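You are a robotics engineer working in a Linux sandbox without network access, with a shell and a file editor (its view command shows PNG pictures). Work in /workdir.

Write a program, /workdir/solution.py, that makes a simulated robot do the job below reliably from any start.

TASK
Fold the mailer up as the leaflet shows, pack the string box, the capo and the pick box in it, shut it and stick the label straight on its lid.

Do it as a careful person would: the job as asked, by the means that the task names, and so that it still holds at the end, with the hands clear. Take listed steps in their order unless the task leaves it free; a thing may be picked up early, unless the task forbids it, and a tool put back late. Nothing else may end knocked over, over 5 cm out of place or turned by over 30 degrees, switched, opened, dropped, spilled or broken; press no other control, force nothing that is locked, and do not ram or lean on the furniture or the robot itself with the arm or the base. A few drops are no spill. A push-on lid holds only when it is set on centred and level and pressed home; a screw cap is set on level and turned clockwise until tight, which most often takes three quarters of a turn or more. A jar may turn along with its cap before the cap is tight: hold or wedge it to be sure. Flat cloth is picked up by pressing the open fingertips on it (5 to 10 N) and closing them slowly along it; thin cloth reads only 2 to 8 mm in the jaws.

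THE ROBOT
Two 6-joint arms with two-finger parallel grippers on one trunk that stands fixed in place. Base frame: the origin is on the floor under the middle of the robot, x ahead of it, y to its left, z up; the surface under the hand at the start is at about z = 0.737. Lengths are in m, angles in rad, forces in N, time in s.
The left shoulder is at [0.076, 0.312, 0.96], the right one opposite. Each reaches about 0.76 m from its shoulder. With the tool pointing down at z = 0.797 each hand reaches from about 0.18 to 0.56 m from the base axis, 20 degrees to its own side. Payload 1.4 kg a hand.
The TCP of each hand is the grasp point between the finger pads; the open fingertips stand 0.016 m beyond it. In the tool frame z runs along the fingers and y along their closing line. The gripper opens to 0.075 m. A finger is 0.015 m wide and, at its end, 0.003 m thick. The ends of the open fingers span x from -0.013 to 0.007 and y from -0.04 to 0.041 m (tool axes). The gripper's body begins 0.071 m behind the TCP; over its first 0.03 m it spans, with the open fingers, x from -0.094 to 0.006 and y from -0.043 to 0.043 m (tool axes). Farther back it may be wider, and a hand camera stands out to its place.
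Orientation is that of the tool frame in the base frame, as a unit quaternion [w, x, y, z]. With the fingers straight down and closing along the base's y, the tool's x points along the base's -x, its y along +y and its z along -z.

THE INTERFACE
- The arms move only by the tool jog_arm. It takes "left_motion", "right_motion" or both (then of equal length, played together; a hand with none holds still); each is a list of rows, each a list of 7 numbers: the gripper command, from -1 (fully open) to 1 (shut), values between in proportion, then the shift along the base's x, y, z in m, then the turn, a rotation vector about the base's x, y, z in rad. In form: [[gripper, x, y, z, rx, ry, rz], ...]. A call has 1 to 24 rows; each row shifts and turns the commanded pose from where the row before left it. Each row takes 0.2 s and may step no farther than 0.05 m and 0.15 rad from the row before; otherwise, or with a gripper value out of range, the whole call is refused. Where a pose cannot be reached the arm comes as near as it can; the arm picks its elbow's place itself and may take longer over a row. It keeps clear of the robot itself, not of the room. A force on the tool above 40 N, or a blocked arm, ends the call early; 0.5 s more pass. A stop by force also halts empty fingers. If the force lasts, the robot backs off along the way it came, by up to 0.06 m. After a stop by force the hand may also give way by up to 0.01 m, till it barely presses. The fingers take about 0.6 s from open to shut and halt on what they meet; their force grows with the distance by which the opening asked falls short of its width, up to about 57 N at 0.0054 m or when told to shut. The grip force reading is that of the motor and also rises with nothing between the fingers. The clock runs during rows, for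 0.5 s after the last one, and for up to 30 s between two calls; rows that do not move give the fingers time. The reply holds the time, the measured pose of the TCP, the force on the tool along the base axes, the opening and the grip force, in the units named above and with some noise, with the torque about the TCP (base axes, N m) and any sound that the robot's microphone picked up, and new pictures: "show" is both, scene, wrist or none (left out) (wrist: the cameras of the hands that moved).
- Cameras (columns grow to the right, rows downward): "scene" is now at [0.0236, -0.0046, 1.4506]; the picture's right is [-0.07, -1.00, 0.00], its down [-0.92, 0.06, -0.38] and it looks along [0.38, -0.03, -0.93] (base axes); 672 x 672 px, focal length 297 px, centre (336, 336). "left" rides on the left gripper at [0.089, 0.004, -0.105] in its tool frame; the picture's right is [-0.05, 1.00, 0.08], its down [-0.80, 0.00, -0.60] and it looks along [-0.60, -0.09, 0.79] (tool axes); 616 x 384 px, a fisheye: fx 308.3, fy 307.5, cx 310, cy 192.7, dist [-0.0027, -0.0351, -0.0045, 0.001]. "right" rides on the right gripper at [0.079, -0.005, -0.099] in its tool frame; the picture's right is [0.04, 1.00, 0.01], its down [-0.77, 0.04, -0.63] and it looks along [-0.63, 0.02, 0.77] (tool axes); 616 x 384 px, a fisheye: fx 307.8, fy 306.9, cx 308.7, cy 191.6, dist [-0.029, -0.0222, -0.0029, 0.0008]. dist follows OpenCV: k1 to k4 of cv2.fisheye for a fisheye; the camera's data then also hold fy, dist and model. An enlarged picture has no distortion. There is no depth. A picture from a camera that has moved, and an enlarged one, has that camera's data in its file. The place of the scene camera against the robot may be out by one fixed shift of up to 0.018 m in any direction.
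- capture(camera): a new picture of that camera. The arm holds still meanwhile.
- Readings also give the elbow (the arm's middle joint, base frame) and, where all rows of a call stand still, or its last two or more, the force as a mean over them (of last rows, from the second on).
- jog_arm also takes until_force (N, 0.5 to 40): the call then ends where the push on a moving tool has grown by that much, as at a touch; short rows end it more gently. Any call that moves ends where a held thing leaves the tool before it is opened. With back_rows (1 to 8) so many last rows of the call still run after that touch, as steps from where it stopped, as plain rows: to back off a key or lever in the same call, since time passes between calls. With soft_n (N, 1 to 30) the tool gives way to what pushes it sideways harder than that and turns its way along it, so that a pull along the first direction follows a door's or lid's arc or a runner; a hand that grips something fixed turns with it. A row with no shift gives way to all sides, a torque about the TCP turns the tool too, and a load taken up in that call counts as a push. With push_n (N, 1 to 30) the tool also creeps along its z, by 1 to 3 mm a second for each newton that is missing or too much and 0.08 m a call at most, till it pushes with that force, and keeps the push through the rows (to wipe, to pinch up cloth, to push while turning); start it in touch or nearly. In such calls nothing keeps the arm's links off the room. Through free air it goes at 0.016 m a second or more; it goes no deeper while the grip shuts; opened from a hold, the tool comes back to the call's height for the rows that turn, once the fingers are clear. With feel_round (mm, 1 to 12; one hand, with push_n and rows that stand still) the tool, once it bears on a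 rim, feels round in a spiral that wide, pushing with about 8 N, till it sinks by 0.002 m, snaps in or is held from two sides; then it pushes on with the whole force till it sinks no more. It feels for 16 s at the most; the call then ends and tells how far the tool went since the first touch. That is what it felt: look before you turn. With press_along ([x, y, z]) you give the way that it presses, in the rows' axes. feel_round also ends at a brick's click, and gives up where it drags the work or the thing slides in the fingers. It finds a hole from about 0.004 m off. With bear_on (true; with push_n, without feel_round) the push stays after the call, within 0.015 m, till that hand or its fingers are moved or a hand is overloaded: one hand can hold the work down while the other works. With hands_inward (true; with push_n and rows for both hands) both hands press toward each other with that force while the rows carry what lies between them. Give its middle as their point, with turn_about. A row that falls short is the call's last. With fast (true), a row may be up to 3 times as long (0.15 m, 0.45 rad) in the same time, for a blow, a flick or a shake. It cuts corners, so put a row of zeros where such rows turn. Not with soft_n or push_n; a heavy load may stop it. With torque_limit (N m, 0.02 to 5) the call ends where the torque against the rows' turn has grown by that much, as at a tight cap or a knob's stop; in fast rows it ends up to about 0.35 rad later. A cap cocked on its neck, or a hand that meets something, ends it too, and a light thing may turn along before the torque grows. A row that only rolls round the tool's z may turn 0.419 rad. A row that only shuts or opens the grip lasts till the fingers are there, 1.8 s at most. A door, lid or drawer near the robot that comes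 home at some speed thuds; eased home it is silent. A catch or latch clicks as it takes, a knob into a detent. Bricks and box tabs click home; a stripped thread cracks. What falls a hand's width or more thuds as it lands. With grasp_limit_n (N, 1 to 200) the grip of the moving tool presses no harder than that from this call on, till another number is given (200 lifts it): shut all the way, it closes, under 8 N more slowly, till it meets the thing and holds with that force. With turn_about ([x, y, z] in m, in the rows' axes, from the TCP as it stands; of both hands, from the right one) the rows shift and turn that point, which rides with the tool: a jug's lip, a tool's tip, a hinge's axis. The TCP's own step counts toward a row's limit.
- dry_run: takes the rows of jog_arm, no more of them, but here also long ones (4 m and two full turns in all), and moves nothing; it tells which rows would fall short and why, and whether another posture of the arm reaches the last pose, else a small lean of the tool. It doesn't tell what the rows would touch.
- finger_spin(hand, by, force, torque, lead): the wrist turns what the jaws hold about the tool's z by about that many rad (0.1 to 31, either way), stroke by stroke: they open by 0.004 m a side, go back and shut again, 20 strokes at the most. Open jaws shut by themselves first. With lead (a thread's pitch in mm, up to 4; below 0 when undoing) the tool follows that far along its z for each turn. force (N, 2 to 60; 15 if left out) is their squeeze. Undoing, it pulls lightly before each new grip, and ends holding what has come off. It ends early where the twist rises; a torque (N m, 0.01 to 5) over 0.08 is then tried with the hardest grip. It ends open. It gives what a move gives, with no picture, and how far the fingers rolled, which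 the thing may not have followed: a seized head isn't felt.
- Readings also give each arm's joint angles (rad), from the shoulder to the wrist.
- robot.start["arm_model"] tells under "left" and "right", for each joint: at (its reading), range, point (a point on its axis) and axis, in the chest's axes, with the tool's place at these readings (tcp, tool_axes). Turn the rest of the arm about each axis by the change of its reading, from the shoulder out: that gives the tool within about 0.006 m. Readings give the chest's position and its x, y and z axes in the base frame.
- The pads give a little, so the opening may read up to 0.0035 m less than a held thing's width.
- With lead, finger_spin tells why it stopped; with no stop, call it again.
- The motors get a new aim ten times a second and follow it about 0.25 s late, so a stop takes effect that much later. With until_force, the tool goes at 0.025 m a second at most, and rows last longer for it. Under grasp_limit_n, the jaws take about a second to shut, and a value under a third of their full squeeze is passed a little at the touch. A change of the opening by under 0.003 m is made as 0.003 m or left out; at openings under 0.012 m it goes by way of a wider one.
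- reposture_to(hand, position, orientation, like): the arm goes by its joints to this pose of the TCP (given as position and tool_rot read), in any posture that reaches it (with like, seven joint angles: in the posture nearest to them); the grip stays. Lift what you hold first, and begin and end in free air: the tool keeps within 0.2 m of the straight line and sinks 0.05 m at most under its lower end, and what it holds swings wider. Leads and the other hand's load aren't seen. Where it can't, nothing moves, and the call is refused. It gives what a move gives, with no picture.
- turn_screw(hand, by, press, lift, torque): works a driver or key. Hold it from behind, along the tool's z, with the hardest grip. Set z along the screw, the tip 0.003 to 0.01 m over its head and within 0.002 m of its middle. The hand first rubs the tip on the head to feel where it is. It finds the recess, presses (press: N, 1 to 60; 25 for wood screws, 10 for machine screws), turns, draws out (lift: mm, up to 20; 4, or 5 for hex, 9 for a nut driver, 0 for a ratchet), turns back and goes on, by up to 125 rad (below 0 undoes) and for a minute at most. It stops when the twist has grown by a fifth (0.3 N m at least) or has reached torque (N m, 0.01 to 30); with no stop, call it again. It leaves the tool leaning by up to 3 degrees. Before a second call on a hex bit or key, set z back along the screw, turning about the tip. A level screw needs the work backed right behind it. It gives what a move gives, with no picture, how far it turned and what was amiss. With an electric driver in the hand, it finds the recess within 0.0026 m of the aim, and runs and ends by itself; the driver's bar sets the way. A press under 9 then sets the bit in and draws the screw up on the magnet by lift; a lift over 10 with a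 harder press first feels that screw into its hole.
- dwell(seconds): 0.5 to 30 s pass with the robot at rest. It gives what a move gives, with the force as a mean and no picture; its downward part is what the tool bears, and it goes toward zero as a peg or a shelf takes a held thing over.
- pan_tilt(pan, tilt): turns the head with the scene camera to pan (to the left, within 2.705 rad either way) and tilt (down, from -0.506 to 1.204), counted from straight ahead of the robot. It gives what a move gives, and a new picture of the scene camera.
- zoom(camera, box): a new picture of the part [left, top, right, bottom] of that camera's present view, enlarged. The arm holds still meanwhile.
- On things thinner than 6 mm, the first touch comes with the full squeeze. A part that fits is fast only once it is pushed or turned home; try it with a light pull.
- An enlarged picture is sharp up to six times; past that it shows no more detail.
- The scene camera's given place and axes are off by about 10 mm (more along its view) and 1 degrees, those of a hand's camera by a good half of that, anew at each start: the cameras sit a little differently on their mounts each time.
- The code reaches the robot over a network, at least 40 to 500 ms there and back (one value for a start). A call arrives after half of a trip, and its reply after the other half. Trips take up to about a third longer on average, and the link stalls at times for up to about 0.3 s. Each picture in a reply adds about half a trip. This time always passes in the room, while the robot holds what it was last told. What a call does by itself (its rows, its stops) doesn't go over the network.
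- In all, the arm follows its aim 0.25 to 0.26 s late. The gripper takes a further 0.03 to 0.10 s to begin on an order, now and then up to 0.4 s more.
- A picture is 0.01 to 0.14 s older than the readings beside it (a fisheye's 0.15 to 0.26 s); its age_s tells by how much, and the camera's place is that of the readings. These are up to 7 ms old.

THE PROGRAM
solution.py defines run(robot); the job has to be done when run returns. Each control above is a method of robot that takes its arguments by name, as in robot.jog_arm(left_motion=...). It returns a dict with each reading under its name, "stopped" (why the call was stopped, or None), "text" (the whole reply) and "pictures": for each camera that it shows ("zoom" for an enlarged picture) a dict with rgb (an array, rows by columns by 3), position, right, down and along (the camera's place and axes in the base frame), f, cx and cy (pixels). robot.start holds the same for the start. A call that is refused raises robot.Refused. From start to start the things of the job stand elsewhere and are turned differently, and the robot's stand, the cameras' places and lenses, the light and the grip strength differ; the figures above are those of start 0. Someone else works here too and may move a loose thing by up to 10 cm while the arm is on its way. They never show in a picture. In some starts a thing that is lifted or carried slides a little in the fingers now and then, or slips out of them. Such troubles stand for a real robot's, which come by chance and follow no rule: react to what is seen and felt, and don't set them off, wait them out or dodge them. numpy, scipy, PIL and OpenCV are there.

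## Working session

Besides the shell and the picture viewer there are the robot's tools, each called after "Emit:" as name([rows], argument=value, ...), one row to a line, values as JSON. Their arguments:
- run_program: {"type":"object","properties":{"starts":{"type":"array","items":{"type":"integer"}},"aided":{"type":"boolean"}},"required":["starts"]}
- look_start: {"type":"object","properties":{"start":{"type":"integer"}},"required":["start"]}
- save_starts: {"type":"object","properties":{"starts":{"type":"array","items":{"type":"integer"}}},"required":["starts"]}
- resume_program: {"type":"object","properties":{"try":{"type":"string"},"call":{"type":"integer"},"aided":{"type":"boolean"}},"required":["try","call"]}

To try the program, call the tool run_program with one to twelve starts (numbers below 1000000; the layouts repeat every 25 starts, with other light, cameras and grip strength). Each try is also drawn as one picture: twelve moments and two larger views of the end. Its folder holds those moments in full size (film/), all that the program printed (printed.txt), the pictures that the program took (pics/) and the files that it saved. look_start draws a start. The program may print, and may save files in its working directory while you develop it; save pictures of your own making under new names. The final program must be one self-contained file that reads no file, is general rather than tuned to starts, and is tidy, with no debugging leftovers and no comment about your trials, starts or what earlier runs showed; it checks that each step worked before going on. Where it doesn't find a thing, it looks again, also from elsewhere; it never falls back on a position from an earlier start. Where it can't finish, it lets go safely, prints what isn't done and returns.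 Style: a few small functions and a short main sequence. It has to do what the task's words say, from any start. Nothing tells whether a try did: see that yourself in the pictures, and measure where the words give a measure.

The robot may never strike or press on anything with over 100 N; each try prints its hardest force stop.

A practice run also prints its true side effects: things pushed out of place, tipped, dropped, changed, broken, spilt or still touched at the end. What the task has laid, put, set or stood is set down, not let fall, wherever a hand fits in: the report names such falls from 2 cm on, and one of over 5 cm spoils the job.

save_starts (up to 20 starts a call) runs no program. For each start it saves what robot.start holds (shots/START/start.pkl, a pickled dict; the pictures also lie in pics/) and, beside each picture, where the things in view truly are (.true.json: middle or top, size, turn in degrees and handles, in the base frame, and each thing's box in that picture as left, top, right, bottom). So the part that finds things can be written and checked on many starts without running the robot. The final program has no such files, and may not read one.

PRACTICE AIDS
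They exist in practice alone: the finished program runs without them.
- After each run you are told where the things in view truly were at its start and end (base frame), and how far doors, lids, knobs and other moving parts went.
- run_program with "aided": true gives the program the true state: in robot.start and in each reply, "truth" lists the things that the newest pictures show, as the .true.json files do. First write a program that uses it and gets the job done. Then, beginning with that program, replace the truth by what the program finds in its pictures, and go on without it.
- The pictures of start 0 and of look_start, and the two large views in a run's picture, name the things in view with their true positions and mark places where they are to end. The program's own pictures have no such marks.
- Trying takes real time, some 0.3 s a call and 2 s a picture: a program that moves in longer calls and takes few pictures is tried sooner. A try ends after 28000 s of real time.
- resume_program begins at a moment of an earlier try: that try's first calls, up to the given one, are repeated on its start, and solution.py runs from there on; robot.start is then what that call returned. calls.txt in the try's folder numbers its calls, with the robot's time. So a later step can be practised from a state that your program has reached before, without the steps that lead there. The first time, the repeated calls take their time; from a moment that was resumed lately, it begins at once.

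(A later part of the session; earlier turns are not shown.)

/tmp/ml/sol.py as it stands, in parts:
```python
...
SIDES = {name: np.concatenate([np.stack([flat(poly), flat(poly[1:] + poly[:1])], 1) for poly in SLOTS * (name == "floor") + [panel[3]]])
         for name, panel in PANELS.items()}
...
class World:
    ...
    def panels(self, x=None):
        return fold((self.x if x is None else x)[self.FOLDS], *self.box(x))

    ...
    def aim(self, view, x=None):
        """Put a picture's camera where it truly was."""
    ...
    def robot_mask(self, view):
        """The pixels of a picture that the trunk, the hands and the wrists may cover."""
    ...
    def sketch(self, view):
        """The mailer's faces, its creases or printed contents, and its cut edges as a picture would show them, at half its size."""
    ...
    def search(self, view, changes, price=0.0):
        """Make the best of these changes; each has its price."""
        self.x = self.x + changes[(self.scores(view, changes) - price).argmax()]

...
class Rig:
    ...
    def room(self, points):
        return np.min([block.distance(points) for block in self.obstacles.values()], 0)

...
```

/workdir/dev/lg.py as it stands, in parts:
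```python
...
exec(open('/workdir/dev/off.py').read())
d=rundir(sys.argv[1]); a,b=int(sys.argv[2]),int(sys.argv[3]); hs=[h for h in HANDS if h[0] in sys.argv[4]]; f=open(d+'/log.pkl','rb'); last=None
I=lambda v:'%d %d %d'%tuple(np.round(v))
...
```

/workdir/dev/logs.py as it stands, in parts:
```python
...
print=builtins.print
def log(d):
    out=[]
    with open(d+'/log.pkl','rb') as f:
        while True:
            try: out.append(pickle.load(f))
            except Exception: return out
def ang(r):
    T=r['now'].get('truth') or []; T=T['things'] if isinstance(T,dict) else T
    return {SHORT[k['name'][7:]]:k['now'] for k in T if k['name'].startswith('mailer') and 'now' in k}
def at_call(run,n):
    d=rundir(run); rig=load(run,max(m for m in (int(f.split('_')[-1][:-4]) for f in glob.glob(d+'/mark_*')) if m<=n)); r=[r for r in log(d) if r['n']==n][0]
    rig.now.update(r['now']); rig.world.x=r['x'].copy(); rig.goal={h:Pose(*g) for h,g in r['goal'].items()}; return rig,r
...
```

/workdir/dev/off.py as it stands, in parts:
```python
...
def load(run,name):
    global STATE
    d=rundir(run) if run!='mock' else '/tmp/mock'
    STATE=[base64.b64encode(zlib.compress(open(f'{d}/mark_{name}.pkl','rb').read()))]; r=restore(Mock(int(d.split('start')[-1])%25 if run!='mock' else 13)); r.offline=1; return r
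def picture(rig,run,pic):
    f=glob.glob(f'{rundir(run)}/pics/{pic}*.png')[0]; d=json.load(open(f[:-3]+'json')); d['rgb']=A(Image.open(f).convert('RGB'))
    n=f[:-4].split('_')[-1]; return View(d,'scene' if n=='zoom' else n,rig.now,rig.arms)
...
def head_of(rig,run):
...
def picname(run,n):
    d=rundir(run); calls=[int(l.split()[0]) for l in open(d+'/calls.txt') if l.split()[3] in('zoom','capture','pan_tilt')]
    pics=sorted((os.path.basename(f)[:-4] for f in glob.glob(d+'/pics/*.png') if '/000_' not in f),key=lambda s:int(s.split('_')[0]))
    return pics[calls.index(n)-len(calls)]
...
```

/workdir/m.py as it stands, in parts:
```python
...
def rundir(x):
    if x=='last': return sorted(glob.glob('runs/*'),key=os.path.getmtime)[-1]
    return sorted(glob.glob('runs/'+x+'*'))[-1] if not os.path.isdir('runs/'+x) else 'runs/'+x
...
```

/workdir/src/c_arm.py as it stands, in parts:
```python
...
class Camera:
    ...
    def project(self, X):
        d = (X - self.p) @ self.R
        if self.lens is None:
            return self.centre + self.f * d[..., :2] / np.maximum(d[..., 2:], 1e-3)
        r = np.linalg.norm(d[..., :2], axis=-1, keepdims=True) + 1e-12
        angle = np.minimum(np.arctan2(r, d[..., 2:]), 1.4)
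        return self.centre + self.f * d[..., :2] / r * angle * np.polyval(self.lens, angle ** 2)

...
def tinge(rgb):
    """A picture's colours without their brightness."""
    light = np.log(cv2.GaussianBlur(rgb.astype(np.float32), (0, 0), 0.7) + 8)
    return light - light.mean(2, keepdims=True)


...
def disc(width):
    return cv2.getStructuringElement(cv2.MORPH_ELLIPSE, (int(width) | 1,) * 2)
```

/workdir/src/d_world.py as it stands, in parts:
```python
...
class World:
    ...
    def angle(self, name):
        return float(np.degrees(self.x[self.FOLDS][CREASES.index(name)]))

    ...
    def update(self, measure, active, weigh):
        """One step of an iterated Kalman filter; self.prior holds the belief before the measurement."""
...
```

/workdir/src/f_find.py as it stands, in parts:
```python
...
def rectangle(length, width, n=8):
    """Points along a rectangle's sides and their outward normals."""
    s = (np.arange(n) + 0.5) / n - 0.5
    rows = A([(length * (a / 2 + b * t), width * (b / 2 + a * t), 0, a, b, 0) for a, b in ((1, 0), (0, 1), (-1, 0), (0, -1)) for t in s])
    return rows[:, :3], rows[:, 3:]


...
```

```bash
cd /workdir && cat > /tmp/p5.py <<'E'
exec(open('/workdir/dev/logs.py').read())
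run=sys.argv[1]; rig=load(run,int(sys.argv[2])); w=rig.world; last=None; T={}
calls={int(l.split()[0]):l.split()[3] for l in open(rundir(run)+'/calls.txt')}
K=('back','lid','tuck','wingL','wingR','bearR','bearL','front')
for r in log(rundir(run)):
    T.update(ang(r))
    if r['n']>=int(sys.argv[2]):
        w.x=r['x']; a=[round(w.angle(k)) for k in K]
        if a!=last: print(r['n'],calls.get(r['n']-1),' '.join('%s %d/%d'%(k,x,T.get(k,0)) for k,x in zip(K,a)))
        last=a
E
ls runs/135_start156 | grep mark | tr '\n' ' '; python3 /tmp/p5.py 135_start156 245; cat src/d_world.py
```

```text
mark_0.pkl mark_113.pkl mark_141.pkl mark_158.pkl mark_202.pkl mark_245.pkl mark_292.pkl mark_293.pkl mark_320.pkl mark_337.pkl mark_352.pkl mark_368.pkl mark_392.pkl mark_402.pkl mark_456.pkl mark_466.pkl mark_80.pkl mark_81.pkl 245 jog_arm back 50/49 lid -1/0 tuck 0/0 wingL 0/1 wingR 0/0 bearR -4/0 bearL 14/9 front 85/87
246 zoom back 50/49 lid 0/0 tuck 0/0 wingL 0/1 wingR 0/0 bearR -5/0 bearL 12/9 front 89/87
254 capture back 50/49 lid -1/0 tuck 0/0 wingL 1/1 wingR 0/0 bearR -5/0 bearL 11/9 front 89/87
289 jog_arm back 88/147 lid -1/1 tuck 0/0 wingL 1/1 wingR 0/0 bearR -5/-12 bearL 11/-3 front 89/87
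293 zoom back 89/147 lid 0/1 tuck 0/0 wingL 1/1 wingR 0/0 bearR -62/-12 bearL -3/-3 front 88/87
294 zoom back 89/147 lid 0/1 tuck 0/0 wingL 0/1 wingR 0/0 bearR -62/-12 bearL -3/-3 front 88/87
308 zoom back 84/147 lid 0/1 tuck 0/0 wingL 0/1 wingR 0/0 bearR -67/-12 bearL -2/-3 front 88/87
320 zoom back 83/147 lid 0/1 tuck 0/0 wingL 0/1 wingR 0/0 bearR -69/-12 bearL -2/-3 front 88/87
321 zoom back 83/82 lid 0/1 tuck 0/0 wingL 0/1 wingR 1/0 bearR -69/-12 bearL -2/-3 front 88/87
338 zoom back 83/82 lid 0/1 tuck 0/0 wingL 0/1 wingR 1/0 bearR -69/-12 bearL -3/-3 front 81/80
349 jog_arm back 83/81 lid 0/1 tuck 0/0 wingL 0/1 wingR 1/0 bearR -69/-12 bearL 90/93 front 81/80
353 zoom back 82/81 lid 0/0 tuck 0/0 wingL 0/1 wingR 0/0 bearR -74/-12 bearL 97/93 front 80/80
369 zoom back 82/81 lid 0/0 tuck 0/0 wingL 0/1 wingR 0/0 bearR -71/-12 bearL 98/93 front 82/81
383 zoom back 121/79 lid 0/0 tuck 0/0 wingL 0/1 wingR 0/0 bearR -63/-12 bearL 102/93 front 81/81
393 zoom back 121/81 lid 0/0 tuck 0/0 wingL 0/1 wingR 0/0 bearR -11/-12 bearL 95/93 front 88/88
403 zoom back 121/81 lid 0/0 tuck 0/0 wingL 0/1 wingR 0/0 bearR -8/-12 bearL 89/93 front 89/89
416 zoom back 121/81 lid 0/0 tuck 0/0 wingL 0/1 wingR 0/0 bearR -11/-12 bearL 89/93 front 89/89
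432 zoom back 121/81 lid 0/0 tuck 0/0 wingL 0/1 wingR 0/0 bearR -6/-12 bearL 98/93 front 88/89
447 zoom back 121/81 lid 0/0 tuck 0/0 wingL 0/1 wingR 0/0 bearR -7/-12 bearL 102/93 front 88/89
457 zoom back 120/77 lid 0/0 tuck -1/0 wingL 0/1 wingR 0/0 bearR -4/-12 bearL 100/93 front 89/90
467 zoom back 121/77 lid 0/0 tuck -1/0 wingL 0/1 wingR 0/0 bearR 3/-12 bearL 100/93 front 89/90
# ---------------------------------------------------------------- what the pictures tell

def hand_blocks(gap):
    """Corners of the convex blocks that make up a hand, from the point between the fingertips (m)."""
    def block(*slices):
        return A([(x, y, z) for z, xs, ys in slices for x in xs for y in ys]) / 1000
    g = gap * 500
    return [block((0, (-6, 7), (s * g, s * (g + 2.5))), (-20, (-21, 7), (s * g, s * (g + 6))),
                  (-72, (-80, 7), (s * g, s * (g + 26))), (-87, (-90, 7), (s * g, s * (g + 26)))) for s in (1, -1)] + [
        block((-85, (-93, 9), (-max(45, g + 28), max(45, g + 28))), (-112, (-93, 9), (-45, 45))),
        block((-112, (-75, -9), (-33, 33)), (-215, (-75, -9), (-33, 33))),
        block((-140, (-12, -10), (-7, 7)), (-152, (-12, -10), (-7, 7)), (-120, (85, 87), (-7, 7)), (-135, (95, 97), (-7, 7))),
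        block((-108, (70, 112), (-22, 22)), (-152, (70, 112), (-22, 22)))]


HAND_CORNERS, CORNER_SPREAD = (np.concatenate(hand_blocks(gap))[np.r_[8:16, 24:64]] for gap in (0, 0.075))
CORNER_SPREAD = (CORNER_SPREAD - HAND_CORNERS) / 0.075
TRUNK_TOP = A([(x, y, 0.903) for x in (0.155, 0) for y in (-0.5, 0.5)])     # the corners of the plate that bears the arms
WIDE = 16, 10, 6, 4, 2.5, 2         # how far an edge is sought in each round of a fit, in pixels


class Outline(NamedTuple):
    """Edge samples in a picture: number, pixel, outward normal, offset from the card's middle plane, and whether a cut face shows."""
    k: np.ndarray
    uv: np.ndarray
    n: np.ndarray
    lift: np.ndarray
    cut: np.ndarray


class World:
    """A running estimate, with its covariance, of the arms' and cameras' errors and of the mailer's state."""

    OFFSET = {"left": slice(0, 6), "right": slice(6, 12)}           # joint offsets
    PLAY = {"left": slice(12, 18), "right": slice(18, 24)}          # the joints' play in the newest picture
    MOUNT = {"left": slice(24, 30), "right": slice(30, 36), "scene": slice(36, 42)}
    BOX = slice(42, 48)                                             # x, y, z, two tilts, yaw
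    PLACE = [42, 43, 47]                                            # x, y, yaw
    STAND = {"left": slice(48, 54), "right": slice(54, 60)}         # shift and turn of a whole arm
    FOLDS = slice(60, 60 + len(CREASES))
    SLIDES = np.eye(FOLDS.stop)[PLACE] * [[0.001], [0.001], [0.005]]        # the mailer's least moves on the table
    HOME = {"left": A([0.4, 0.28, 0.8]), "right": A([0.4, -0.28, 0.8])}     # where the readings are truest

    def __init__(self, arms):
        self.arms, self.locked = arms, {}       # the angles of the creases that are known to stay as they are
        self.packed = False
        joints, mount, stand = rad([0.5, 0.5, 0.5, 2, 2, 2.2]), [0.004, 0.004, 0.008] + [0.007] * 3, [0.0025] * 3 + [0.005, 0.005, 0]
        spread = np.r_[joints, joints, np.zeros(12), mount, mount, 0.012, 0.012, 0.018, [0.015] * 3, np.zeros(6), stand, stand, np.zeros(len(CREASES))]
        self.x, ties = np.zeros(len(spread)), np.eye(len(spread))
        for hand, arm in arms.items():
            q = arm.inverse(self.HOME[hand], DOWN)
            p, _, points, axes = arm.forward(q)
            lever = np.cross(axes, points - p).T
            ties[self.STAND[hand], self.OFFSET[hand]][:3] = lever
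            self.x[self.STAND[hand]] = [*(lever @ arm.sag(q)), -0.0035 * SIDE[hand], -0.011, 0]
        self.P = ties * (spread ** 2 + 1e-12) @ ties.T

    def reset(self, index, value, spread):
        self.x[index] = value
        self.P[index, :] = self.P[:, index] = 0
        k = np.arange(len(self.x))[index]
        self.P[k, k] = np.square(spread) + 1e-12

    def loosen(self, shift=0.004, turn=2.0):
        """Allow for the mailer having slid on the table."""
        self.P[self.PLACE, self.PLACE] += A([shift, shift, rad(turn)]) ** 2

    def expect(self, **degrees):
        self.x = self.x + self.bending(**{name: angle - self.angle(name) for name, angle in degrees.items()})

    def fix(self, **degrees):
        self.expect(**degrees)
        self.locked.update(degrees)

    def release(self, *names):
        self.locked = {name: angle for name, angle in self.locked.items() if name not in names}

    def angle(self, name):
        return float(np.degrees(self.x[self.FOLDS][CREASES.index(name)]))

    def box(self, x=None):
        b = (self.x if x is None else x)[self.BOX]
        return rot([0, 0, b[5]]) @ rot([b[3], b[4], 0]), b[:3].copy()

    def place(self):
        return self.x[self.PLACE]

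    def panels(self, x=None):
        return fold((self.x if x is None else x)[self.FOLDS], *self.box(x))

    def card(self, without=(), stages=6, **degrees):
        """Points all over the mailer with these crease angles, and at some stages on the way there."""
        now = self.x[self.FOLDS]
        later = [rad(degrees[name]) if name in degrees else angle for name, angle in zip(CREASES, now)]
        return np.concatenate([PANEL_POINTS[name] @ R.T + t for angles in np.linspace(later, now, stages if degrees else 1)
                               for name, (R, t) in fold(angles, *self.box()).items() if name not in without])

    def true_pose(self, hand, q, p, R, x=None, bend=None):
        """Where something that rides on a hand truly is, given where the readings put it."""
        x = self.x if x is None else x
        arm = self.arms[hand]
        p0, R0 = arm.forward(q)[:2]
        p1, R1 = arm.forward(q + x[self.OFFSET[hand]] + x[self.PLAY[hand]] + (arm.sag(q) if bend is None else bend))[:2]
        home, shift, turn = self.HOME[hand], x[self.STAND[hand]][:3], rot(x[self.STAND[hand]][3:])
        return home + shift + turn @ (p1 + R1 @ R0.T @ (p - p0) - home), turn @ R1 @ R0.T @ R

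    def joints_for(self, hand, p, R, force):
        """The joint commands that bring the fingertips to true poses and make them press, but for the arm's weight."""
        home, shift, turn = self.HOME[hand], self.x[self.STAND[hand]][:3], rot(self.x[self.STAND[hand]][3:])
        q = self.arms[hand].inverse(home + (p - home - shift) @ turn, turn.T @ R)
        return q + self.arms[hand].give(q, force) - self.x[self.OFFSET[hand]]

    def aim(self, view, x=None):
        """Put a picture's camera where it truly was."""
        x = self.x if x is None else x
        p, R = view.told
        if view.name in HANDS:
            p, R = self.true_pose(view.name, view.q[view.name], p, R, x, view.bend)
        mount = x[self.MOUNT[view.name]]
        view.p, view.R = p + R @ mount[:3], R @ rot(mount[3:])
        return view

    def update(self, measure, active, weigh):
        """One step of an iterated Kalman filter; self.prior holds the belief before the measurement."""
        x0, P0 = self.prior
        miss = measure(self.x)
        J = np.zeros((len(miss), len(x0)))
        for k in active:
            J[:, k] = (measure(self.x + 1e-5 * (np.arange(len(x0)) == k)) - miss) / 1e-5
        step = np.zeros(len(x0))
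        for _ in range(5):
            Jw = J.T * weigh(miss + J @ step)
            P = np.linalg.solve(np.eye(len(x0)) + P0 @ Jw @ J, P0)
            step = x0 - self.x - P @ Jw @ (miss + J @ (x0 - self.x))
        self.x, self.P = self.x + step, (P + P.T) / 2
        return miss + J @ step

    def free(self, *slices):
        """The numbers in these parts of the state that are not known exactly."""
        k = np.concatenate([np.arange(len(self.x))[s] for s in slices])
        return k[np.diag(self.prior[1])[k] > 1e-10]

    def edges(self, x=None):
        """Points, directions and outward normals of the edge samples, and their panels' normals."""
        moves = list(self.panels(x).values())
        R, t = A([m[0] for m in moves])[EDGE_PANEL], A([m[1] for m in moves])[EDGE_PANEL]
        way = np.einsum("nij,nj->ni", R, EDGE_WAY)
        return np.einsum("nij,nj->ni", R, EDGE_POINT) + t, way, np.cross(way, R[:, :, 2]), R[:, :, 2]

    def card_along(self, origin, X):
        """For the rays from origin through X: how far along (X is at 1) they first meet a panel."""
        best = np.full(len(X), np.inf)
        for name, (R, t) in self.panels().items():
            o, d = (origin - t) @ R, (X - origin) @ R
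            s = (CARD / 2000 - o[2]) / np.where(np.abs(d[:, 2]) < 1e-9, 1e-9, d[:, 2])
            hit, poly = (o[:2] + s[:, None] * d[:, :2]) * 1000, A(PANELS[name][3], float)
            a, b = poly[None], np.roll(poly, -1, 0)[None]
            u, v = hit[:, :1], hit[:, 1:]
            crossed = ((a[..., 1] > v) != (b[..., 1] > v)) & (
                u < a[..., 0] + (v - a[..., 1]) * (b[..., 0] - a[..., 0]) / (b[..., 1] - a[..., 1] + 1e-9))
            best = np.where((crossed.sum(1) % 2 == 1) & (s > 0) & (s < best), s, best)
        return best

    def robot_mask(self, view):
        """The pixels of a picture that the trunk, the hands and the wrists may cover."""
        mask, blocks = np.zeros(view.rgb.shape[:2], np.uint8), [TRUNK_TOP] * (view.name == "scene")
        for hand in HANDS:
            points = self.arms[hand].forward(view.q[hand] + self.x[self.OFFSET[hand]])[2] + self.x[self.STAND[hand]][:3]
            p, R = self.true_pose(hand, view.q[hand], *view.tools[hand])
            blocks += [p + b @ R.T for b in hand_blocks(view.gap[hand])[:3 if hand == view.name else None]]
            if hand != view.name:
                cube = A([(x, y, z) for x in (-1, 1) for y in (-1, 1) for z in (-1, 1)]) * 0.036
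                blocks += [np.r_[points[j] + cube, points[j + 1] + cube] for j in (2, 3, 4)]
        for b in blocks:
            if (((b - view.p) @ view.R[:, 2]) > 0.005).all():
                cv2.fillConvexPoly(mask, cv2.convexHull(np.int32(np.clip(view.project(b), -5000, 5000))), 1)
        return cv2.dilate(mask, np.ones((7, 7), np.uint8))

    def outline_in(self, view):
        """The mailer's edge samples that a picture shows: those against the room and the cut faces that look at the camera."""
        X, way, out, normal = self.edges()
        uv = self.aim(view).project(X)
        along = unit(view.project(X + way * 1e-3) - uv + 1e-9)
        n = np.c_[along[:, 1], -along[:, 0]]
        n *= np.sign(((view.project(X + out * 1e-3) - uv) * n).sum(1) + 1e-9)[:, None]
        sight, reach = unit(view.p - X), np.linalg.norm(view.p - X, axis=1)
        facing, end_on = (normal * sight).sum(1), (out * sight).sum(1)
        cut = ~EDGE_CREASE & (end_on > 0.55) & (X[:, 2] > self.box()[1][2] + 0.007)
        lift = np.where(end_on > 0, -1 * EDGE_CREASE, 1) * np.sign(facing) * CARD / 2000
        if view.hands is None:
            view.hands = self.robot_mask(view)
        k = np.flatnonzero(view.sees(uv) & (sample(view.hands, uv) == 0) & (cut | (sample(view.contrast, uv) > 0.2)))
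        beyond = view.p + view.ray(uv[k] + n[k] * 0.003 * view.f[0] / reach[k, None])
        k = k[cut[k] | (np.abs(facing[k]) > 0.12) & (self.card_along(view.p, beyond) == np.inf)]
        k = k[(1 - self.card_along(view.p, X[k] - out[k] * 1e-3 * ~cut[k, None])) * reach[k] < 0.004]
        return Outline(k, view.project(X[k] + normal[k] * lift[k, None]), n[k], lift[k, None], cut[k])

    def see(self, view, reaches=WIDE[1:], turn=0.0, least=0.55):
        """Fit the mailer's outline to a picture; tells whether the least share of it was found."""
        own = [self.MOUNT[view.name]]
        if view.name in HANDS:
            self.reset(self.PLAY[view.name], 0, rad([0.15, 0.08, 0.08, 0.2, 0.15, 0.3]))
            own += [self.OFFSET[view.name], self.STAND[view.name], self.PLAY[view.name]]
        self.prior = self.x.copy(), self.P.copy()
        active = self.free(*own, self.BOX, self.FOLDS)
        self.x[own[0]][3:] += turn
        for reach in reaches:
            k, uv, n, lift, cut = self.outline_in(view)
            s = np.arange(-reach, reach + 0.1, 0.25)
            strength = view.edge_strength(uv + n * s[:, None, None], n, cut)
            best = strength.argmax(0)
            found = (strength.max(0) > 0.1) & (best > 0) & (best < len(s) - 1)
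            target = uv + n * (s[best] - 0.2 * ~cut)[:, None]

            def measure(x):
                X, _, _, normal = self.edges(x)
                return ((self.aim(view, x).project(X[k] + normal[k] * lift) - target) * n).sum(1)[found]
            miss = self.update(measure, active, lambda r: 0.5 / (1 + (r / (reach / 3)) ** 2) ** 2)
        share = (np.abs(miss) < 1.3).sum() / max(len(k), 40)
        if share < least:
            self.x, self.P = self.prior
        self.aim(view)
        return share >= least

    def search_turn(self, view):
        """The turn of a camera that best lays the mailer's outline on the picture."""
        (uv, n), brown, options = self.outline_in(view)[1:3], cv2.GaussianBlur(view.cues[0], (0, 0), 2), []
        shifts = np.stack(np.meshgrid(*[np.arange(-42, 43, 3)] * 2), -1).reshape(-1, 1, 2)
        for roll in rad(np.arange(-6, 7, 2)):
            rolled = view.project(view.p + view.ray(uv) @ rot(view.R[:, 2] * roll))
            score = np.clip(sample(brown, rolled + shifts - 4 * n) - sample(brown, rolled + shifts + 4 * n), 0, 0.35).sum(1)
            du, dv = shifts[score.argmax(), 0] / view.f
            options.append((score.max(), dv, -du, -roll))
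        return A(max(options)[1:])

    def sketch(self, view):
        """The mailer's faces, its creases or printed contents, and its cut edges as a picture would show them, at half its size."""
        canvas, shapes = np.zeros_like(view.rgb[::2, ::2]), [SIDES[name] @ R.T + t for name, (R, t) in self.panels().items()]
        eye = self.aim(view).p
        for name, shape in sorted(zip(PANELS, shapes), key=lambda s: (3 * s[1][..., 2] - np.linalg.norm(s[1] - eye, axis=-1)).mean()):
            lines, bent, slots = np.int32(view.project(shape) * 8 - 3.5), SIDE_BENT[name], 4 * len(SLOTS) * (name == "floor")
            cv2.fillPoly(canvas, [lines[slots:, 0].copy()], (255, 0, 0), cv2.LINE_AA, 4)
            if name == "floor" and self.packed:
                cv2.fillPoly(canvas, [np.int32(view.project(CONTENTS @ self.box()[0].T + self.box()[1]) * 8)], (0, 128, 0), cv2.LINE_AA, 4)
            cv2.polylines(canvas, list(lines[bent]), False, (160, 255, 0), 1, cv2.LINE_AA, 4)
            cv2.polylines(canvas, list(lines[~bent]), False, (160, 0, 255), 1, cv2.LINE_AA, 4)
        return canvas

    def scores(self, view, changes):
        """How well the mailer fits a picture after each of these changes to the state."""
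        if view.hands is None:
            view.hands = self.robot_mask(self.aim(view))
        clues, start, scores = view.clues * (view.hands[::2, ::2, None] == 0), self.x, []
        for change in changes:
            self.x = start + change
            scores.append(np.vdot(self.sketch(view).astype(np.float32), clues) / 255)
        self.x = start
        return A(scores)

    def search(self, view, changes, price=0.0):
        """Make the best of these changes; each has its price."""
        self.x = self.x + changes[(self.scores(view, changes) - price).argmax()]

    def likely_slides(self, view, far):
        """A few unlike moves on the table, of up to so many mm, after which the mailer fits a picture well."""
        slides = A(list(product(*[range(-far, far + 1, 20)] * 2, range(-150, 151, 30))))
        scores = self.scores(view, slides @ self.SLIDES)
        for _ in range(6):
            best = slides[scores.argmax()]
            scores[np.abs(slides - best).max(1) < 35] = -np.inf
            yield best @ self.SLIDES

    def nudge(self, view, ways, scales):
        """Search along each of these ways through the state in turn, in ever finer steps."""
        for scale, way in product(scales, ways):
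            steps = np.arange(-4, 5) * scale
            self.search(view, np.outer(steps, way), 0.5 * np.abs(steps))

    def bending(self, **degrees):
        """The change of the state that bends these creases by so much."""
        return np.r_[np.zeros(self.FOLDS.start), rad([degrees.get(name, 0) for name in CREASES])]

    def search_folds(self, view, choices):
        """Of the angles to choose from for each crease, take those that best fit a picture."""
        bends = A(list(product(*choices.values()))) - [self.angle(name) for name in choices]
        self.search(view, [self.bending(**dict(zip(choices, bend))) for bend in bends], 0.2 * np.abs(bends).sum(1))

    def raised(self):
        return [name for name, (R, t) in self.panels().items() if (PANEL_POINTS[name] @ R[2] + t[2]).max() > self.box()[1][2] + 0.007]

    def bend_to(self, view, searches, slides, scales):
        """Fit the raised panels to a picture near their angles, after choosing from the angles that the searches hold."""
        for choices in searches:
            self.search_folds(view, choices)
        loose = [name for name in self.raised() if name not in self.locked]
        bends = [self.bending(**{name: 1}) for name in loose] + [
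            self.bending(**{"outer" + end: 1, "top" + end: -1.4}) for end in "LR" if "outer" + end in loose]
        self.nudge(view, [*bends, *slides], scales)

    def find(self, view, *searches, slides=(), least=0.55):
        """Find the mailer near its place, or near where one of these slides takes it."""
        self.expect(**self.locked)
        start, found = self.x, []
        for slide, folds_first in product([0, *slides], (False, True)):
            self.x = start + slide
            if folds_first:
                self.bend_to(view, searches, [], (5,))
            self.nudge(view, self.SLIDES, (8, 6, 4, 3, 2, 1.5, 1))
            self.bend_to(view, searches, self.SLIDES / 2, (5, 2, 1))
            found, self.x = found + [self.x - start], start
        self.search(view, found)
        self.reset(self.FOLDS, self.x[self.FOLDS], rad(1.5) * np.isin(CREASES, self.raised()))
        self.loosen()
        return self.see(view, WIDE[3:], least=least) or self.see(view, WIDE, least=0.65)

    def see_fingertips(self, views):
        """Tie a hand's camera to its open fingertips, from those pictures that show them against the card."""
        view = views[-1]
        p, R = view.tools[view.name]
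        tips = A([p + R @ [0.0065, s * (view.gap[view.name] / 2 + 0.002), 0] for s in (-1, 1)])

        def predict(x):
            mount = x[self.MOUNT[view.name]]
            view.p, view.R = view.told[0] + view.told[1] @ mount[:3], view.told[1] @ rot(mount[3:])
            return view.project(tips)
        found = []
        for uv in predict(self.x):
            window = uv + A([(du, dv) for du in (-22, 0, 22) for dv in (-22, 0, 22)])
            clear = [v for v in views if (self.card_along(self.aim(v).p, v.p + v.ray(window)) < np.inf).all()]
            found.append(np.median([find_fingertip(v.rgb, uv) for v in clear], axis=0) if clear else [np.nan] * 2)
        found = A(found)
        use = ~np.isnan(found)
        self.prior = self.x.copy(), self.P.copy()
        self.update(lambda x: (predict(x) - found)[use], self.free(self.MOUNT[view.name]), lambda r: 2 / (1 + (r / 8) ** 2))
        return use.all()


def find_fingertip(rgb, uv):
    """The top of the dark finger near uv, seen against card."""
    u, v = np.round(uv).astype(int) - 22
    crop = rgb[v:v + 52, u:u + 44].astype(np.float32)
    red = cv2.resize(cv2.GaussianBlur(crop[..., 0] * 1.5 - crop[..., 2], (0, 0), 0.6), None, fx=4, fy=4, interpolation=cv2.INTER_CUBIC)
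    dark = red < (np.percentile(red[-40:], 10) + np.median(red[:40])) / 2
    _, labels, stats, _ = cv2.connectedComponentsWithStats(dark.astype(np.uint8))
    rows, cols = np.nonzero(labels == 1 + stats[1:, cv2.CC_STAT_AREA].argmax())
    return A([u + (cols[rows < rows.min() + 5].mean() + 0.5) / 4 - 0.5, v + rows.min() / 4 - 0.5])


class View(Camera):
    """A picture together with the robot's readings at that moment."""

    def __init__(self, picture, name, readings, arms):
        super().__init__(picture)
        self.name, self.told, self.hands = name, (self.p, self.R), None
        self.room, self.card = np.zeros(self.rgb.shape, np.float32), BROWN      # the tinges of the room without the mailer, and of card
        self.q = {h: A(readings[h + "_joint angles"])[JOINTS] for h in HANDS}
        self.gap = {h: readings[h + "_finger_gap"] for h in HANDS}
        self.tools = {h: read_pose(readings, h) for h in HANDS}
        self.bend = arms[name].sag(self.q[name]) if name in HANDS else None

    @cached_property
    def cues(self):
        return brownness(self.rgb), whiteness(self.rgb), flutes(self.rgb)

    @cached_property
    def clues(self):
        """How much each pixel, at half the picture's size, speaks for or against a face of card, a crease and a cut edge."""
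        apart, light = self.card - self.room, np.log(cv2.GaussianBlur(self.rgb.astype(np.float32), (0, 0), 0.8) + 20)
        card = np.clip(2.5 * ((tinge(self.rgb) - self.room - 0.47 * apart) * apart).sum(2) / ((apart ** 2).sum(2) + 0.003), -0.5, 0.5)
        fine = cv2.GaussianBlur(np.abs(light - cv2.GaussianBlur(light, (0, 0), 2)).sum(2), (0, 0), 1.8) + 1e-3
        fine = np.log(fine / np.median(fine))
        clues = np.stack([card, np.clip(fine - 0.5, -0.5, 0.7), np.clip(fine - 1.4, -1, 1.6)], -1).astype(np.float32)
        return cv2.resize(clues, None, fx=0.5, fy=0.5, interpolation=cv2.INTER_AREA)

    @cached_property
    def contrast(self):
        """By how much card is browner than the room at each pixel."""
        return cv2.morphologyEx((self.card - self.room) @ BROWN, cv2.MORPH_OPEN, np.ones((41, 41), np.uint8))

    def edge_strength(self, uv, n, cut):
        """How much the picture looks like the card's edge at these pixels: dark flutes for a cut face, else a step from brown or into shadow."""
        browner, lighter = (sample(cue, uv - n) - sample(cue, uv + n) for cue in self.cues[:2])
        return np.where(cut, 2 * sample(self.cues[2], uv), np.maximum(browner, 0.3 * lighter))


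def read_pose(readings, hand):
    R = Rotation.from_quat(np.roll(readings[hand + "_tool_rot"], -1)).as_matrix()
    return A(readings[hand + "_position"]) + R @ TIP, R
```

```bash
cd /workdir && grep -n "def tinge" -A22 src/a_geo.py; grep -n "^BROWN" src/*.py; cat > /tmp/p6.py <<'E'
exec(open('/workdir/dev/logs.py').read())
def getview(run,n):
    rig,r=at_call(run,n); h=rig.head
    v=rig.world.aim(picture(rig,run,picname(run,n)))
    if not hasattr(h,'room') or h.room is None or not np.any(h.room): h=head_of(rig,run)
    v.card=h.card; v.room=cv2.remap(h.room.astype(np.float32),((np.stack(np.meshgrid(*map(np.arange,v.rgb.shape[1::-1])),-1)-v.centre)/v.f*h.f+h.centre).astype(np.float32),None,cv2.INTER_LINEAR)
    return rig,v
if __name__=='__main__':
  rows=[]
  for a in sys.argv[1:]:
    run,n=a.split(':'); rig,v=getview(run,int(n)); c=v.clues
    g=lambda x:cv2.cvtColor(np.uint8(np.clip(x,0,1)*255),cv2.COLOR_GRAY2BGR)
    rows.append(np.hstack([cv2.resize(i,(360,360)) for i in (v.rgb[::2,::2,::-1].copy(),g(c[...,0]+.5),g((c[...,1]+.5)/1.2),g((c[...,2]+1)/2.6))]))
    print(a,'card',np.round(v.card,3).tolist(),'room',np.round(v.room[v.room.shape[0]//3,v.room.shape[1]//2],3).tolist())
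  cv2.imwrite('/tmp/a.png',np.vstack(rows))
E
python3 /tmp/p6.py 135_start156:292 135_start156:382
```

```text
src/c_arm.py:100:BROWN = np.float32([1, 0, -1])
135_start156:292 card [0.23199999332427979, 0.024000000208616257, -0.2549999952316284] room [0.0430000014603138, 0.050999999046325684, -0.10599999874830246]
135_start156:382 card [0.23199999332427979, 0.024000000208616257, -0.2549999952316284] room [0.0430000014603138, 0.050999999046325684, -0.10599999874830246]
```

View /tmp/a.png

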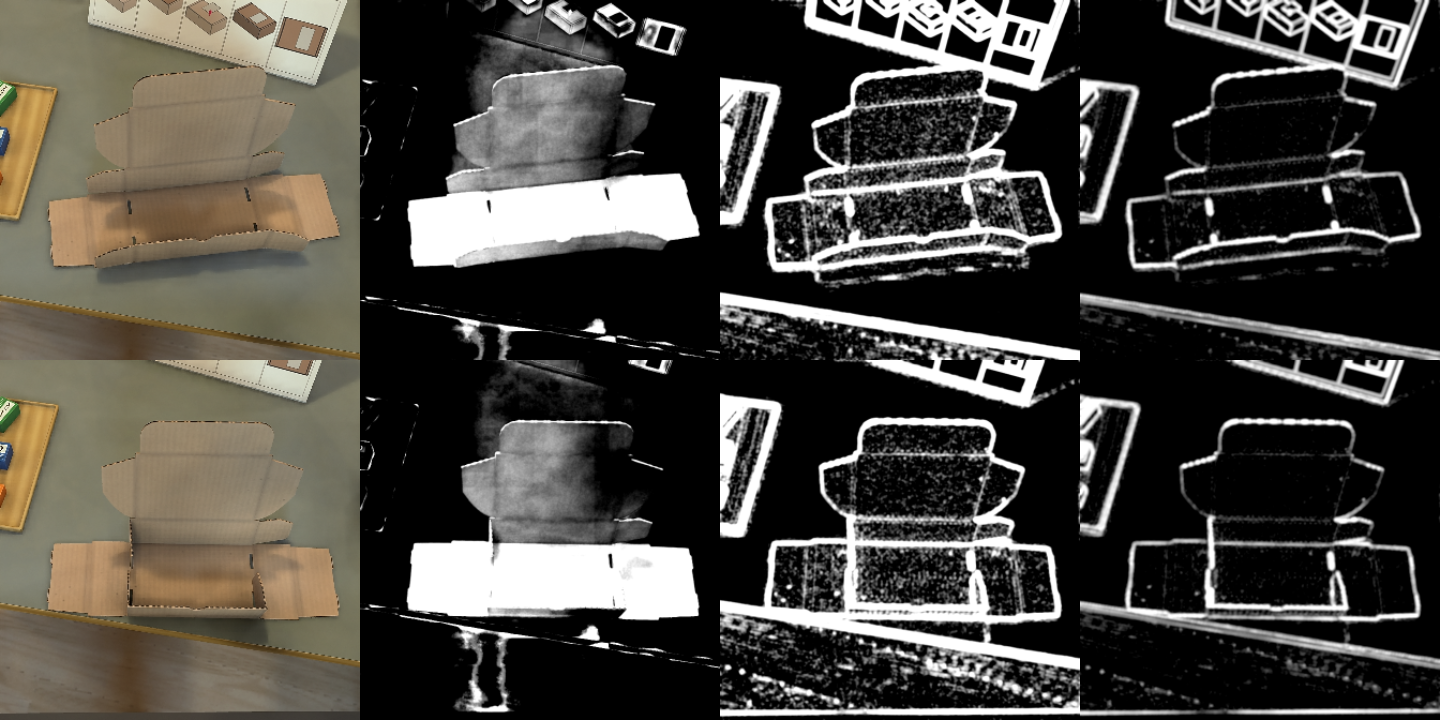

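```bash
cd /workdir && sed -n '98,130p' src/c_arm.py; ls dev | tr '\n' ' '; ls -d runs/*/log.pkl | awk -F'[/_]' '{print $2}' | sort -n | uniq -c | awk '$1>=6{printf "%s:%s ",$2,$1}'; cat > /tmp/p7.py <<'E'
exec(open('/tmp/p6.py').read().split("if __name__")[0])
import re
out={}
for d in sorted(glob.glob('/workdir/runs/1[23]*_start*')):
    run=d.split('/')[-1]
    if not os.path.exists(d+'/log.pkl') or not os.path.exists(d+'/mark_0.pkl') or len(run.split('_')[0])<3: continue
    m=re.search(r'^\s*(\d+).*- left front ear in 0',os.popen(f'/workdir/tr {run}').read(),re.M)
    if not m: continue
    try: rig,v=getview(run,int(m[1]))
    except Exception as e: print(run,repr(e)[:60]); continue
    w=rig.world; T=tinge(v.rgb)
    def mask(names):
        c=np.zeros(v.rgb.shape[:2],np.uint8)
        for name,(R,t) in w.panels().items():
            if name in names and name!='floor': cv2.fillPoly(c,[np.int32(v.project((SIDES[name]@R.T+t)[:,0]))],1)
        return c
    allm=cv2.resize(w.sketch(v)[...,0],v.rgb.shape[1::-1])>0; allm=allm.astype(np.uint8)
    ok=(v.contrast>0.2)&(w.robot_mask(v)==0)
    M=dict(lid=cv2.erode(mask(['lid','tuck','wingL','wingR']),disc(21))>0, front=cv2.erode(mask(['front']),disc(11))>0,
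           flat=cv2.erode(mask(['innerL','innerR']),disc(21))>0, table=(cv2.dilate(allm,disc(141))>0)&(cv2.dilate(allm,disc(21))==0))
    out[run]={k:(T[m&ok][::7],v.room[m&ok][::7],np.log(v.rgb[m&ok][::7].mean(1)+8)) for k,m in M.items()}; out[run]['card']=v.card
pickle.dump(out,open('/tmp/tinges.pkl','wb')); print(len(out))
E
time python3 /tmp/p7.py | tail
```

```text
BROWN = np.float32([1, 0, -1])


class Camera:
    """A picture with its lens and its place."""

    def __init__(self, picture):
        self.rgb = picture["rgb"]
        self.p = A(picture["position"], float)
        self.R = Rotation.from_matrix(A([picture[k] for k in ("right", "down", "along")]).T).as_matrix()
        self.f = A([picture["f"], picture.get("fy", picture["f"])])
        self.centre = A([picture["cx"], picture["cy"]]) - 0.5
        self.lens = [*picture["dist"][::-1], 1] if picture.get("dist") is not None else None

    def project(self, X):
        d = (X - self.p) @ self.R
        if self.lens is None:
            return self.centre + self.f * d[..., :2] / np.maximum(d[..., 2:], 1e-3)
        r = np.linalg.norm(d[..., :2], axis=-1, keepdims=True) + 1e-12
        angle = np.minimum(np.arctan2(r, d[..., 2:]), 1.4)
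        return self.centre + self.f * d[..., :2] / r * angle * np.polyval(self.lens, angle ** 2)

    def ray(self, uv):
        xy = (A(uv, float) - self.centre) / self.f
        if self.lens is None:
            return unit(np.concatenate([xy, np.ones_like(xy[..., :1])], -1)) @ self.R.T
        angle = r = np.linalg.norm(xy, axis=-1, keepdims=True) + 1e-12
        for _ in range(8):
            angle = r / np.polyval(self.lens, angle ** 2)
        return np.concatenate([xy / r * np.sin(angle), np.cos(angle)], -1) @ self.R.T

all.py base.py bel.py cheat.py dbg.py ev.py ev2.py fr.py jq.py lg.py lib.py lids.py logs.py mock.py off.py one.py ov.py pk.py prises.py probe.py reach.py rect.py repick.py seg.py seg2.py sides.py sl.py sum.py tips.py top.py v.py var.py variants.py variants_old.py varshow.py vis.py walls.py x40.py x41.py x42.py x43.py x50.py x51.py x52.py 118:12 119:12 120:10 121:12 124:12 126:12 130:12 131:12 135:12 81
real	0m38.696s
user	0m32.795s
sys	0m2.153s
```

```bash
cd /workdir && grep -n "def tinge" -A4 src/*.py; grep -n "def brownness" -A4 src/*.py; cat > /tmp/p8.py <<'E'
import pickle,numpy as np,cv2
D=pickle.load(open('/tmp/tinges.pkl','rb'))
def clue(T,room,card,thr=0.47,k=1.0):
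    W=np.eye(3)-(1-k)*np.outer([1,0,-1],[1,0,-1])/2
    apart=(card-room)@W
    return (((T-room)@W*apart).sum(-1)-thr*(apart**2).sum(-1))/((apart**2).sum(-1)+0.003*k)
ims=[]
rank=sorted(D,key=lambda r:np.clip(2.5*clue(*D[r]['lid'][:2],D[r]['card']),-.5,.5).mean() if len(D[r]['lid'][0]) else 9)
for r in rank[:8]+rank[20:80:15]:
    im=np.full((300,360,3),255,np.uint8); d=D[r]
    xy=lambda T:np.int32(np.c_[100+(T[:,0]-T[:,2])/2**.5*300,150-(T[:,0]+T[:,2]-2*T[:,1])/6**.5*300*2])
    for k,c in dict(table=(90,160,90),flat=(0,128,255),lid=(0,0,255),front=(255,0,255)).items():
        for p in xy(d[k][0])[::3]: cv2.circle(im,tuple(map(int,p)),0,c)
    for p in xy(d['lid'][1])[::9]: cv2.circle(im,tuple(map(int,p)),0,(255,0,0))
    cv2.circle(im,tuple(map(int,xy(d['card'][None])[0])),3,(0,0,0)); cv2.putText(im,r,(3,15),0,.5,0); cv2.rectangle(im,(0,0),(359,299),0); ims.append(im)
cv2.imwrite('/tmp/a.png',np.vstack([np.hstack(ims[i:i+4]) for i in (0,4,8)]))
for k in (1,.7,.5,.35,.25):
  for thr in (.47,.4,.33,.26):
    S={n:np.sort([np.clip(2.5*clue(*d[n][:2],d['card'],thr,k),-.5,.5).mean() for d in D.values() if len(d[n][0])>20]) for n in ('lid','front','flat','table')}
    tp=np.sort([(clue(*d['table'][:2],d['card'],thr,k)>0).mean() for d in D.values() if len(d['table'][0])>20])
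    print(k,thr,'lid',['%.2f'%x for x in S['lid'][[0,2,8]]],'front',['%.2f'%x for x in S['front'][[0,2,8]]],'flat %.2f'%S['flat'][0],'table',['%.2f'%x for x in S['table'][[-1,-3,-9]]],'pos',['%.3f'%x for x in tp[[-1,-3,-9]]])
E
python3 /tmp/p8.py | tr -d "'"
```

```text
src/c_arm.py:140:def tinge(rgb):
src/c_arm.py-141-    """A picture's colours without their brightness."""
src/c_arm.py-142-    light = np.log(cv2.GaussianBlur(rgb.astype(np.float32), (0, 0), 0.7) + 8)
src/c_arm.py-143-    return light - light.mean(2, keepdims=True)
src/c_arm.py-144-
src/c_arm.py:146:def brownness(rgb):
src/c_arm.py-147-    return tinge(rgb) @ BROWN
src/c_arm.py-148-
src/c_arm.py-149-
src/c_arm.py-150-def whiteness(rgb):
1 0.47 lid [0.04, 0.24, 0.36] front [0.21, 0.30, 0.47] flat 0.50 table [-0.35, -0.40, -0.42] pos [0.146, 0.104, 0.081]
1 0.4 lid [0.20, 0.37, 0.45] front [0.33, 0.43, 0.50] flat 0.50 table [-0.33, -0.38, -0.40] pos [0.162, 0.121, 0.107]
1 0.33 lid [0.37, 0.46, 0.49] front [0.43, 0.49, 0.50] flat 0.50 table [-0.30, -0.35, -0.37] pos [0.185, 0.150, 0.130]
1 0.26 lid [0.47, 0.49, 0.50] front [0.49, 0.50, 0.50] flat 0.50 table [-0.27, -0.32, -0.34] pos [0.221, 0.170, 0.154]
0.7 0.47 lid [0.06, 0.24, 0.35] front [0.22, 0.30, 0.48] flat 0.50 table [-0.35, -0.40, -0.42] pos [0.147, 0.105, 0.080]
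0.7 0.4 lid [0.22, 0.37, 0.45] front [0.34, 0.43, 0.50] flat 0.50 table [-0.33, -0.38, -0.40] pos [0.163, 0.125, 0.106]
0.7 0.33 lid [0.38, 0.45, 0.49] front [0.43, 0.49, 0.50] flat 0.50 table [-0.30, -0.35, -0.37] pos [0.187, 0.152, 0.130]
0.7 0.26 lid [0.47, 0.49, 0.50] front [0.49, 0.50, 0.50] flat 0.50 table [-0.27, -0.31, -0.34] pos [0.224, 0.170, 0.152]
0.5 0.47 lid [0.09, 0.24, 0.36] front [0.23, 0.30, 0.48] flat 0.50 table [-0.34, -0.40, -0.42] pos [0.149, 0.108, 0.079]
0.5 0.4 lid [0.25, 0.37, 0.45] front [0.34, 0.43, 0.50] flat 0.50 table [-0.32, -0.37, -0.40] pos [0.167, 0.131, 0.105]
0.5 0.33 lid [0.40, 0.45, 0.49] front [0.44, 0.49, 0.50] flat 0.50 table [-0.30, -0.34, -0.37] pos [0.193, 0.155, 0.135]
0.5 0.26 lid [0.48, 0.49, 0.50] front [0.49, 0.50, 0.50] flat 0.50 table [-0.26, -0.30, -0.34] pos [0.227, 0.177, 0.152]
0.35 0.47 lid [0.14, 0.24, 0.36] front [0.24, 0.31, 0.48] flat 0.50 table [-0.34, -0.39, -0.42] pos [0.154, 0.119, 0.081]
0.35 0.4 lid [0.30, 0.38, 0.45] front [0.35, 0.44, 0.50] flat 0.50 table [-0.32, -0.36, -0.40] pos [0.174, 0.140, 0.105]
0.35 0.33 lid [0.43, 0.45, 0.48] front [0.44, 0.49, 0.50] flat 0.50 table [-0.29, -0.33, -0.37] pos [0.201, 0.163, 0.137]
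0.35 0.26 lid [0.48, 0.49, 0.50] front [0.49, 0.50, 0.50] flat 0.50 table [-0.25, -0.29, -0.33] pos [0.235, 0.195, 0.154]
0.25 0.47 lid [0.22, 0.27, 0.35] front [0.27, 0.36, 0.48] flat 0.50 table [-0.33, -0.38, -0.42] pos [0.161, 0.129, 0.091]
0.25 0.4 lid [0.37, 0.38, 0.45] front [0.37, 0.45, 0.50] flat 0.50 table [-0.31, -0.34, -0.39] pos [0.184, 0.154, 0.109]
0.25 0.33 lid [0.44, 0.46, 0.48] front [0.45, 0.49, 0.50] flat 0.50 table [-0.28, -0.32, -0.37] pos [0.213, 0.181, 0.135]
0.25 0.26 lid [0.48, 0.49, 0.50] front [0.49, 0.50, 0.50] flat 0.50 table [-0.24, -0.28, -0.32] pos [0.245, 0.201, 0.157]
```

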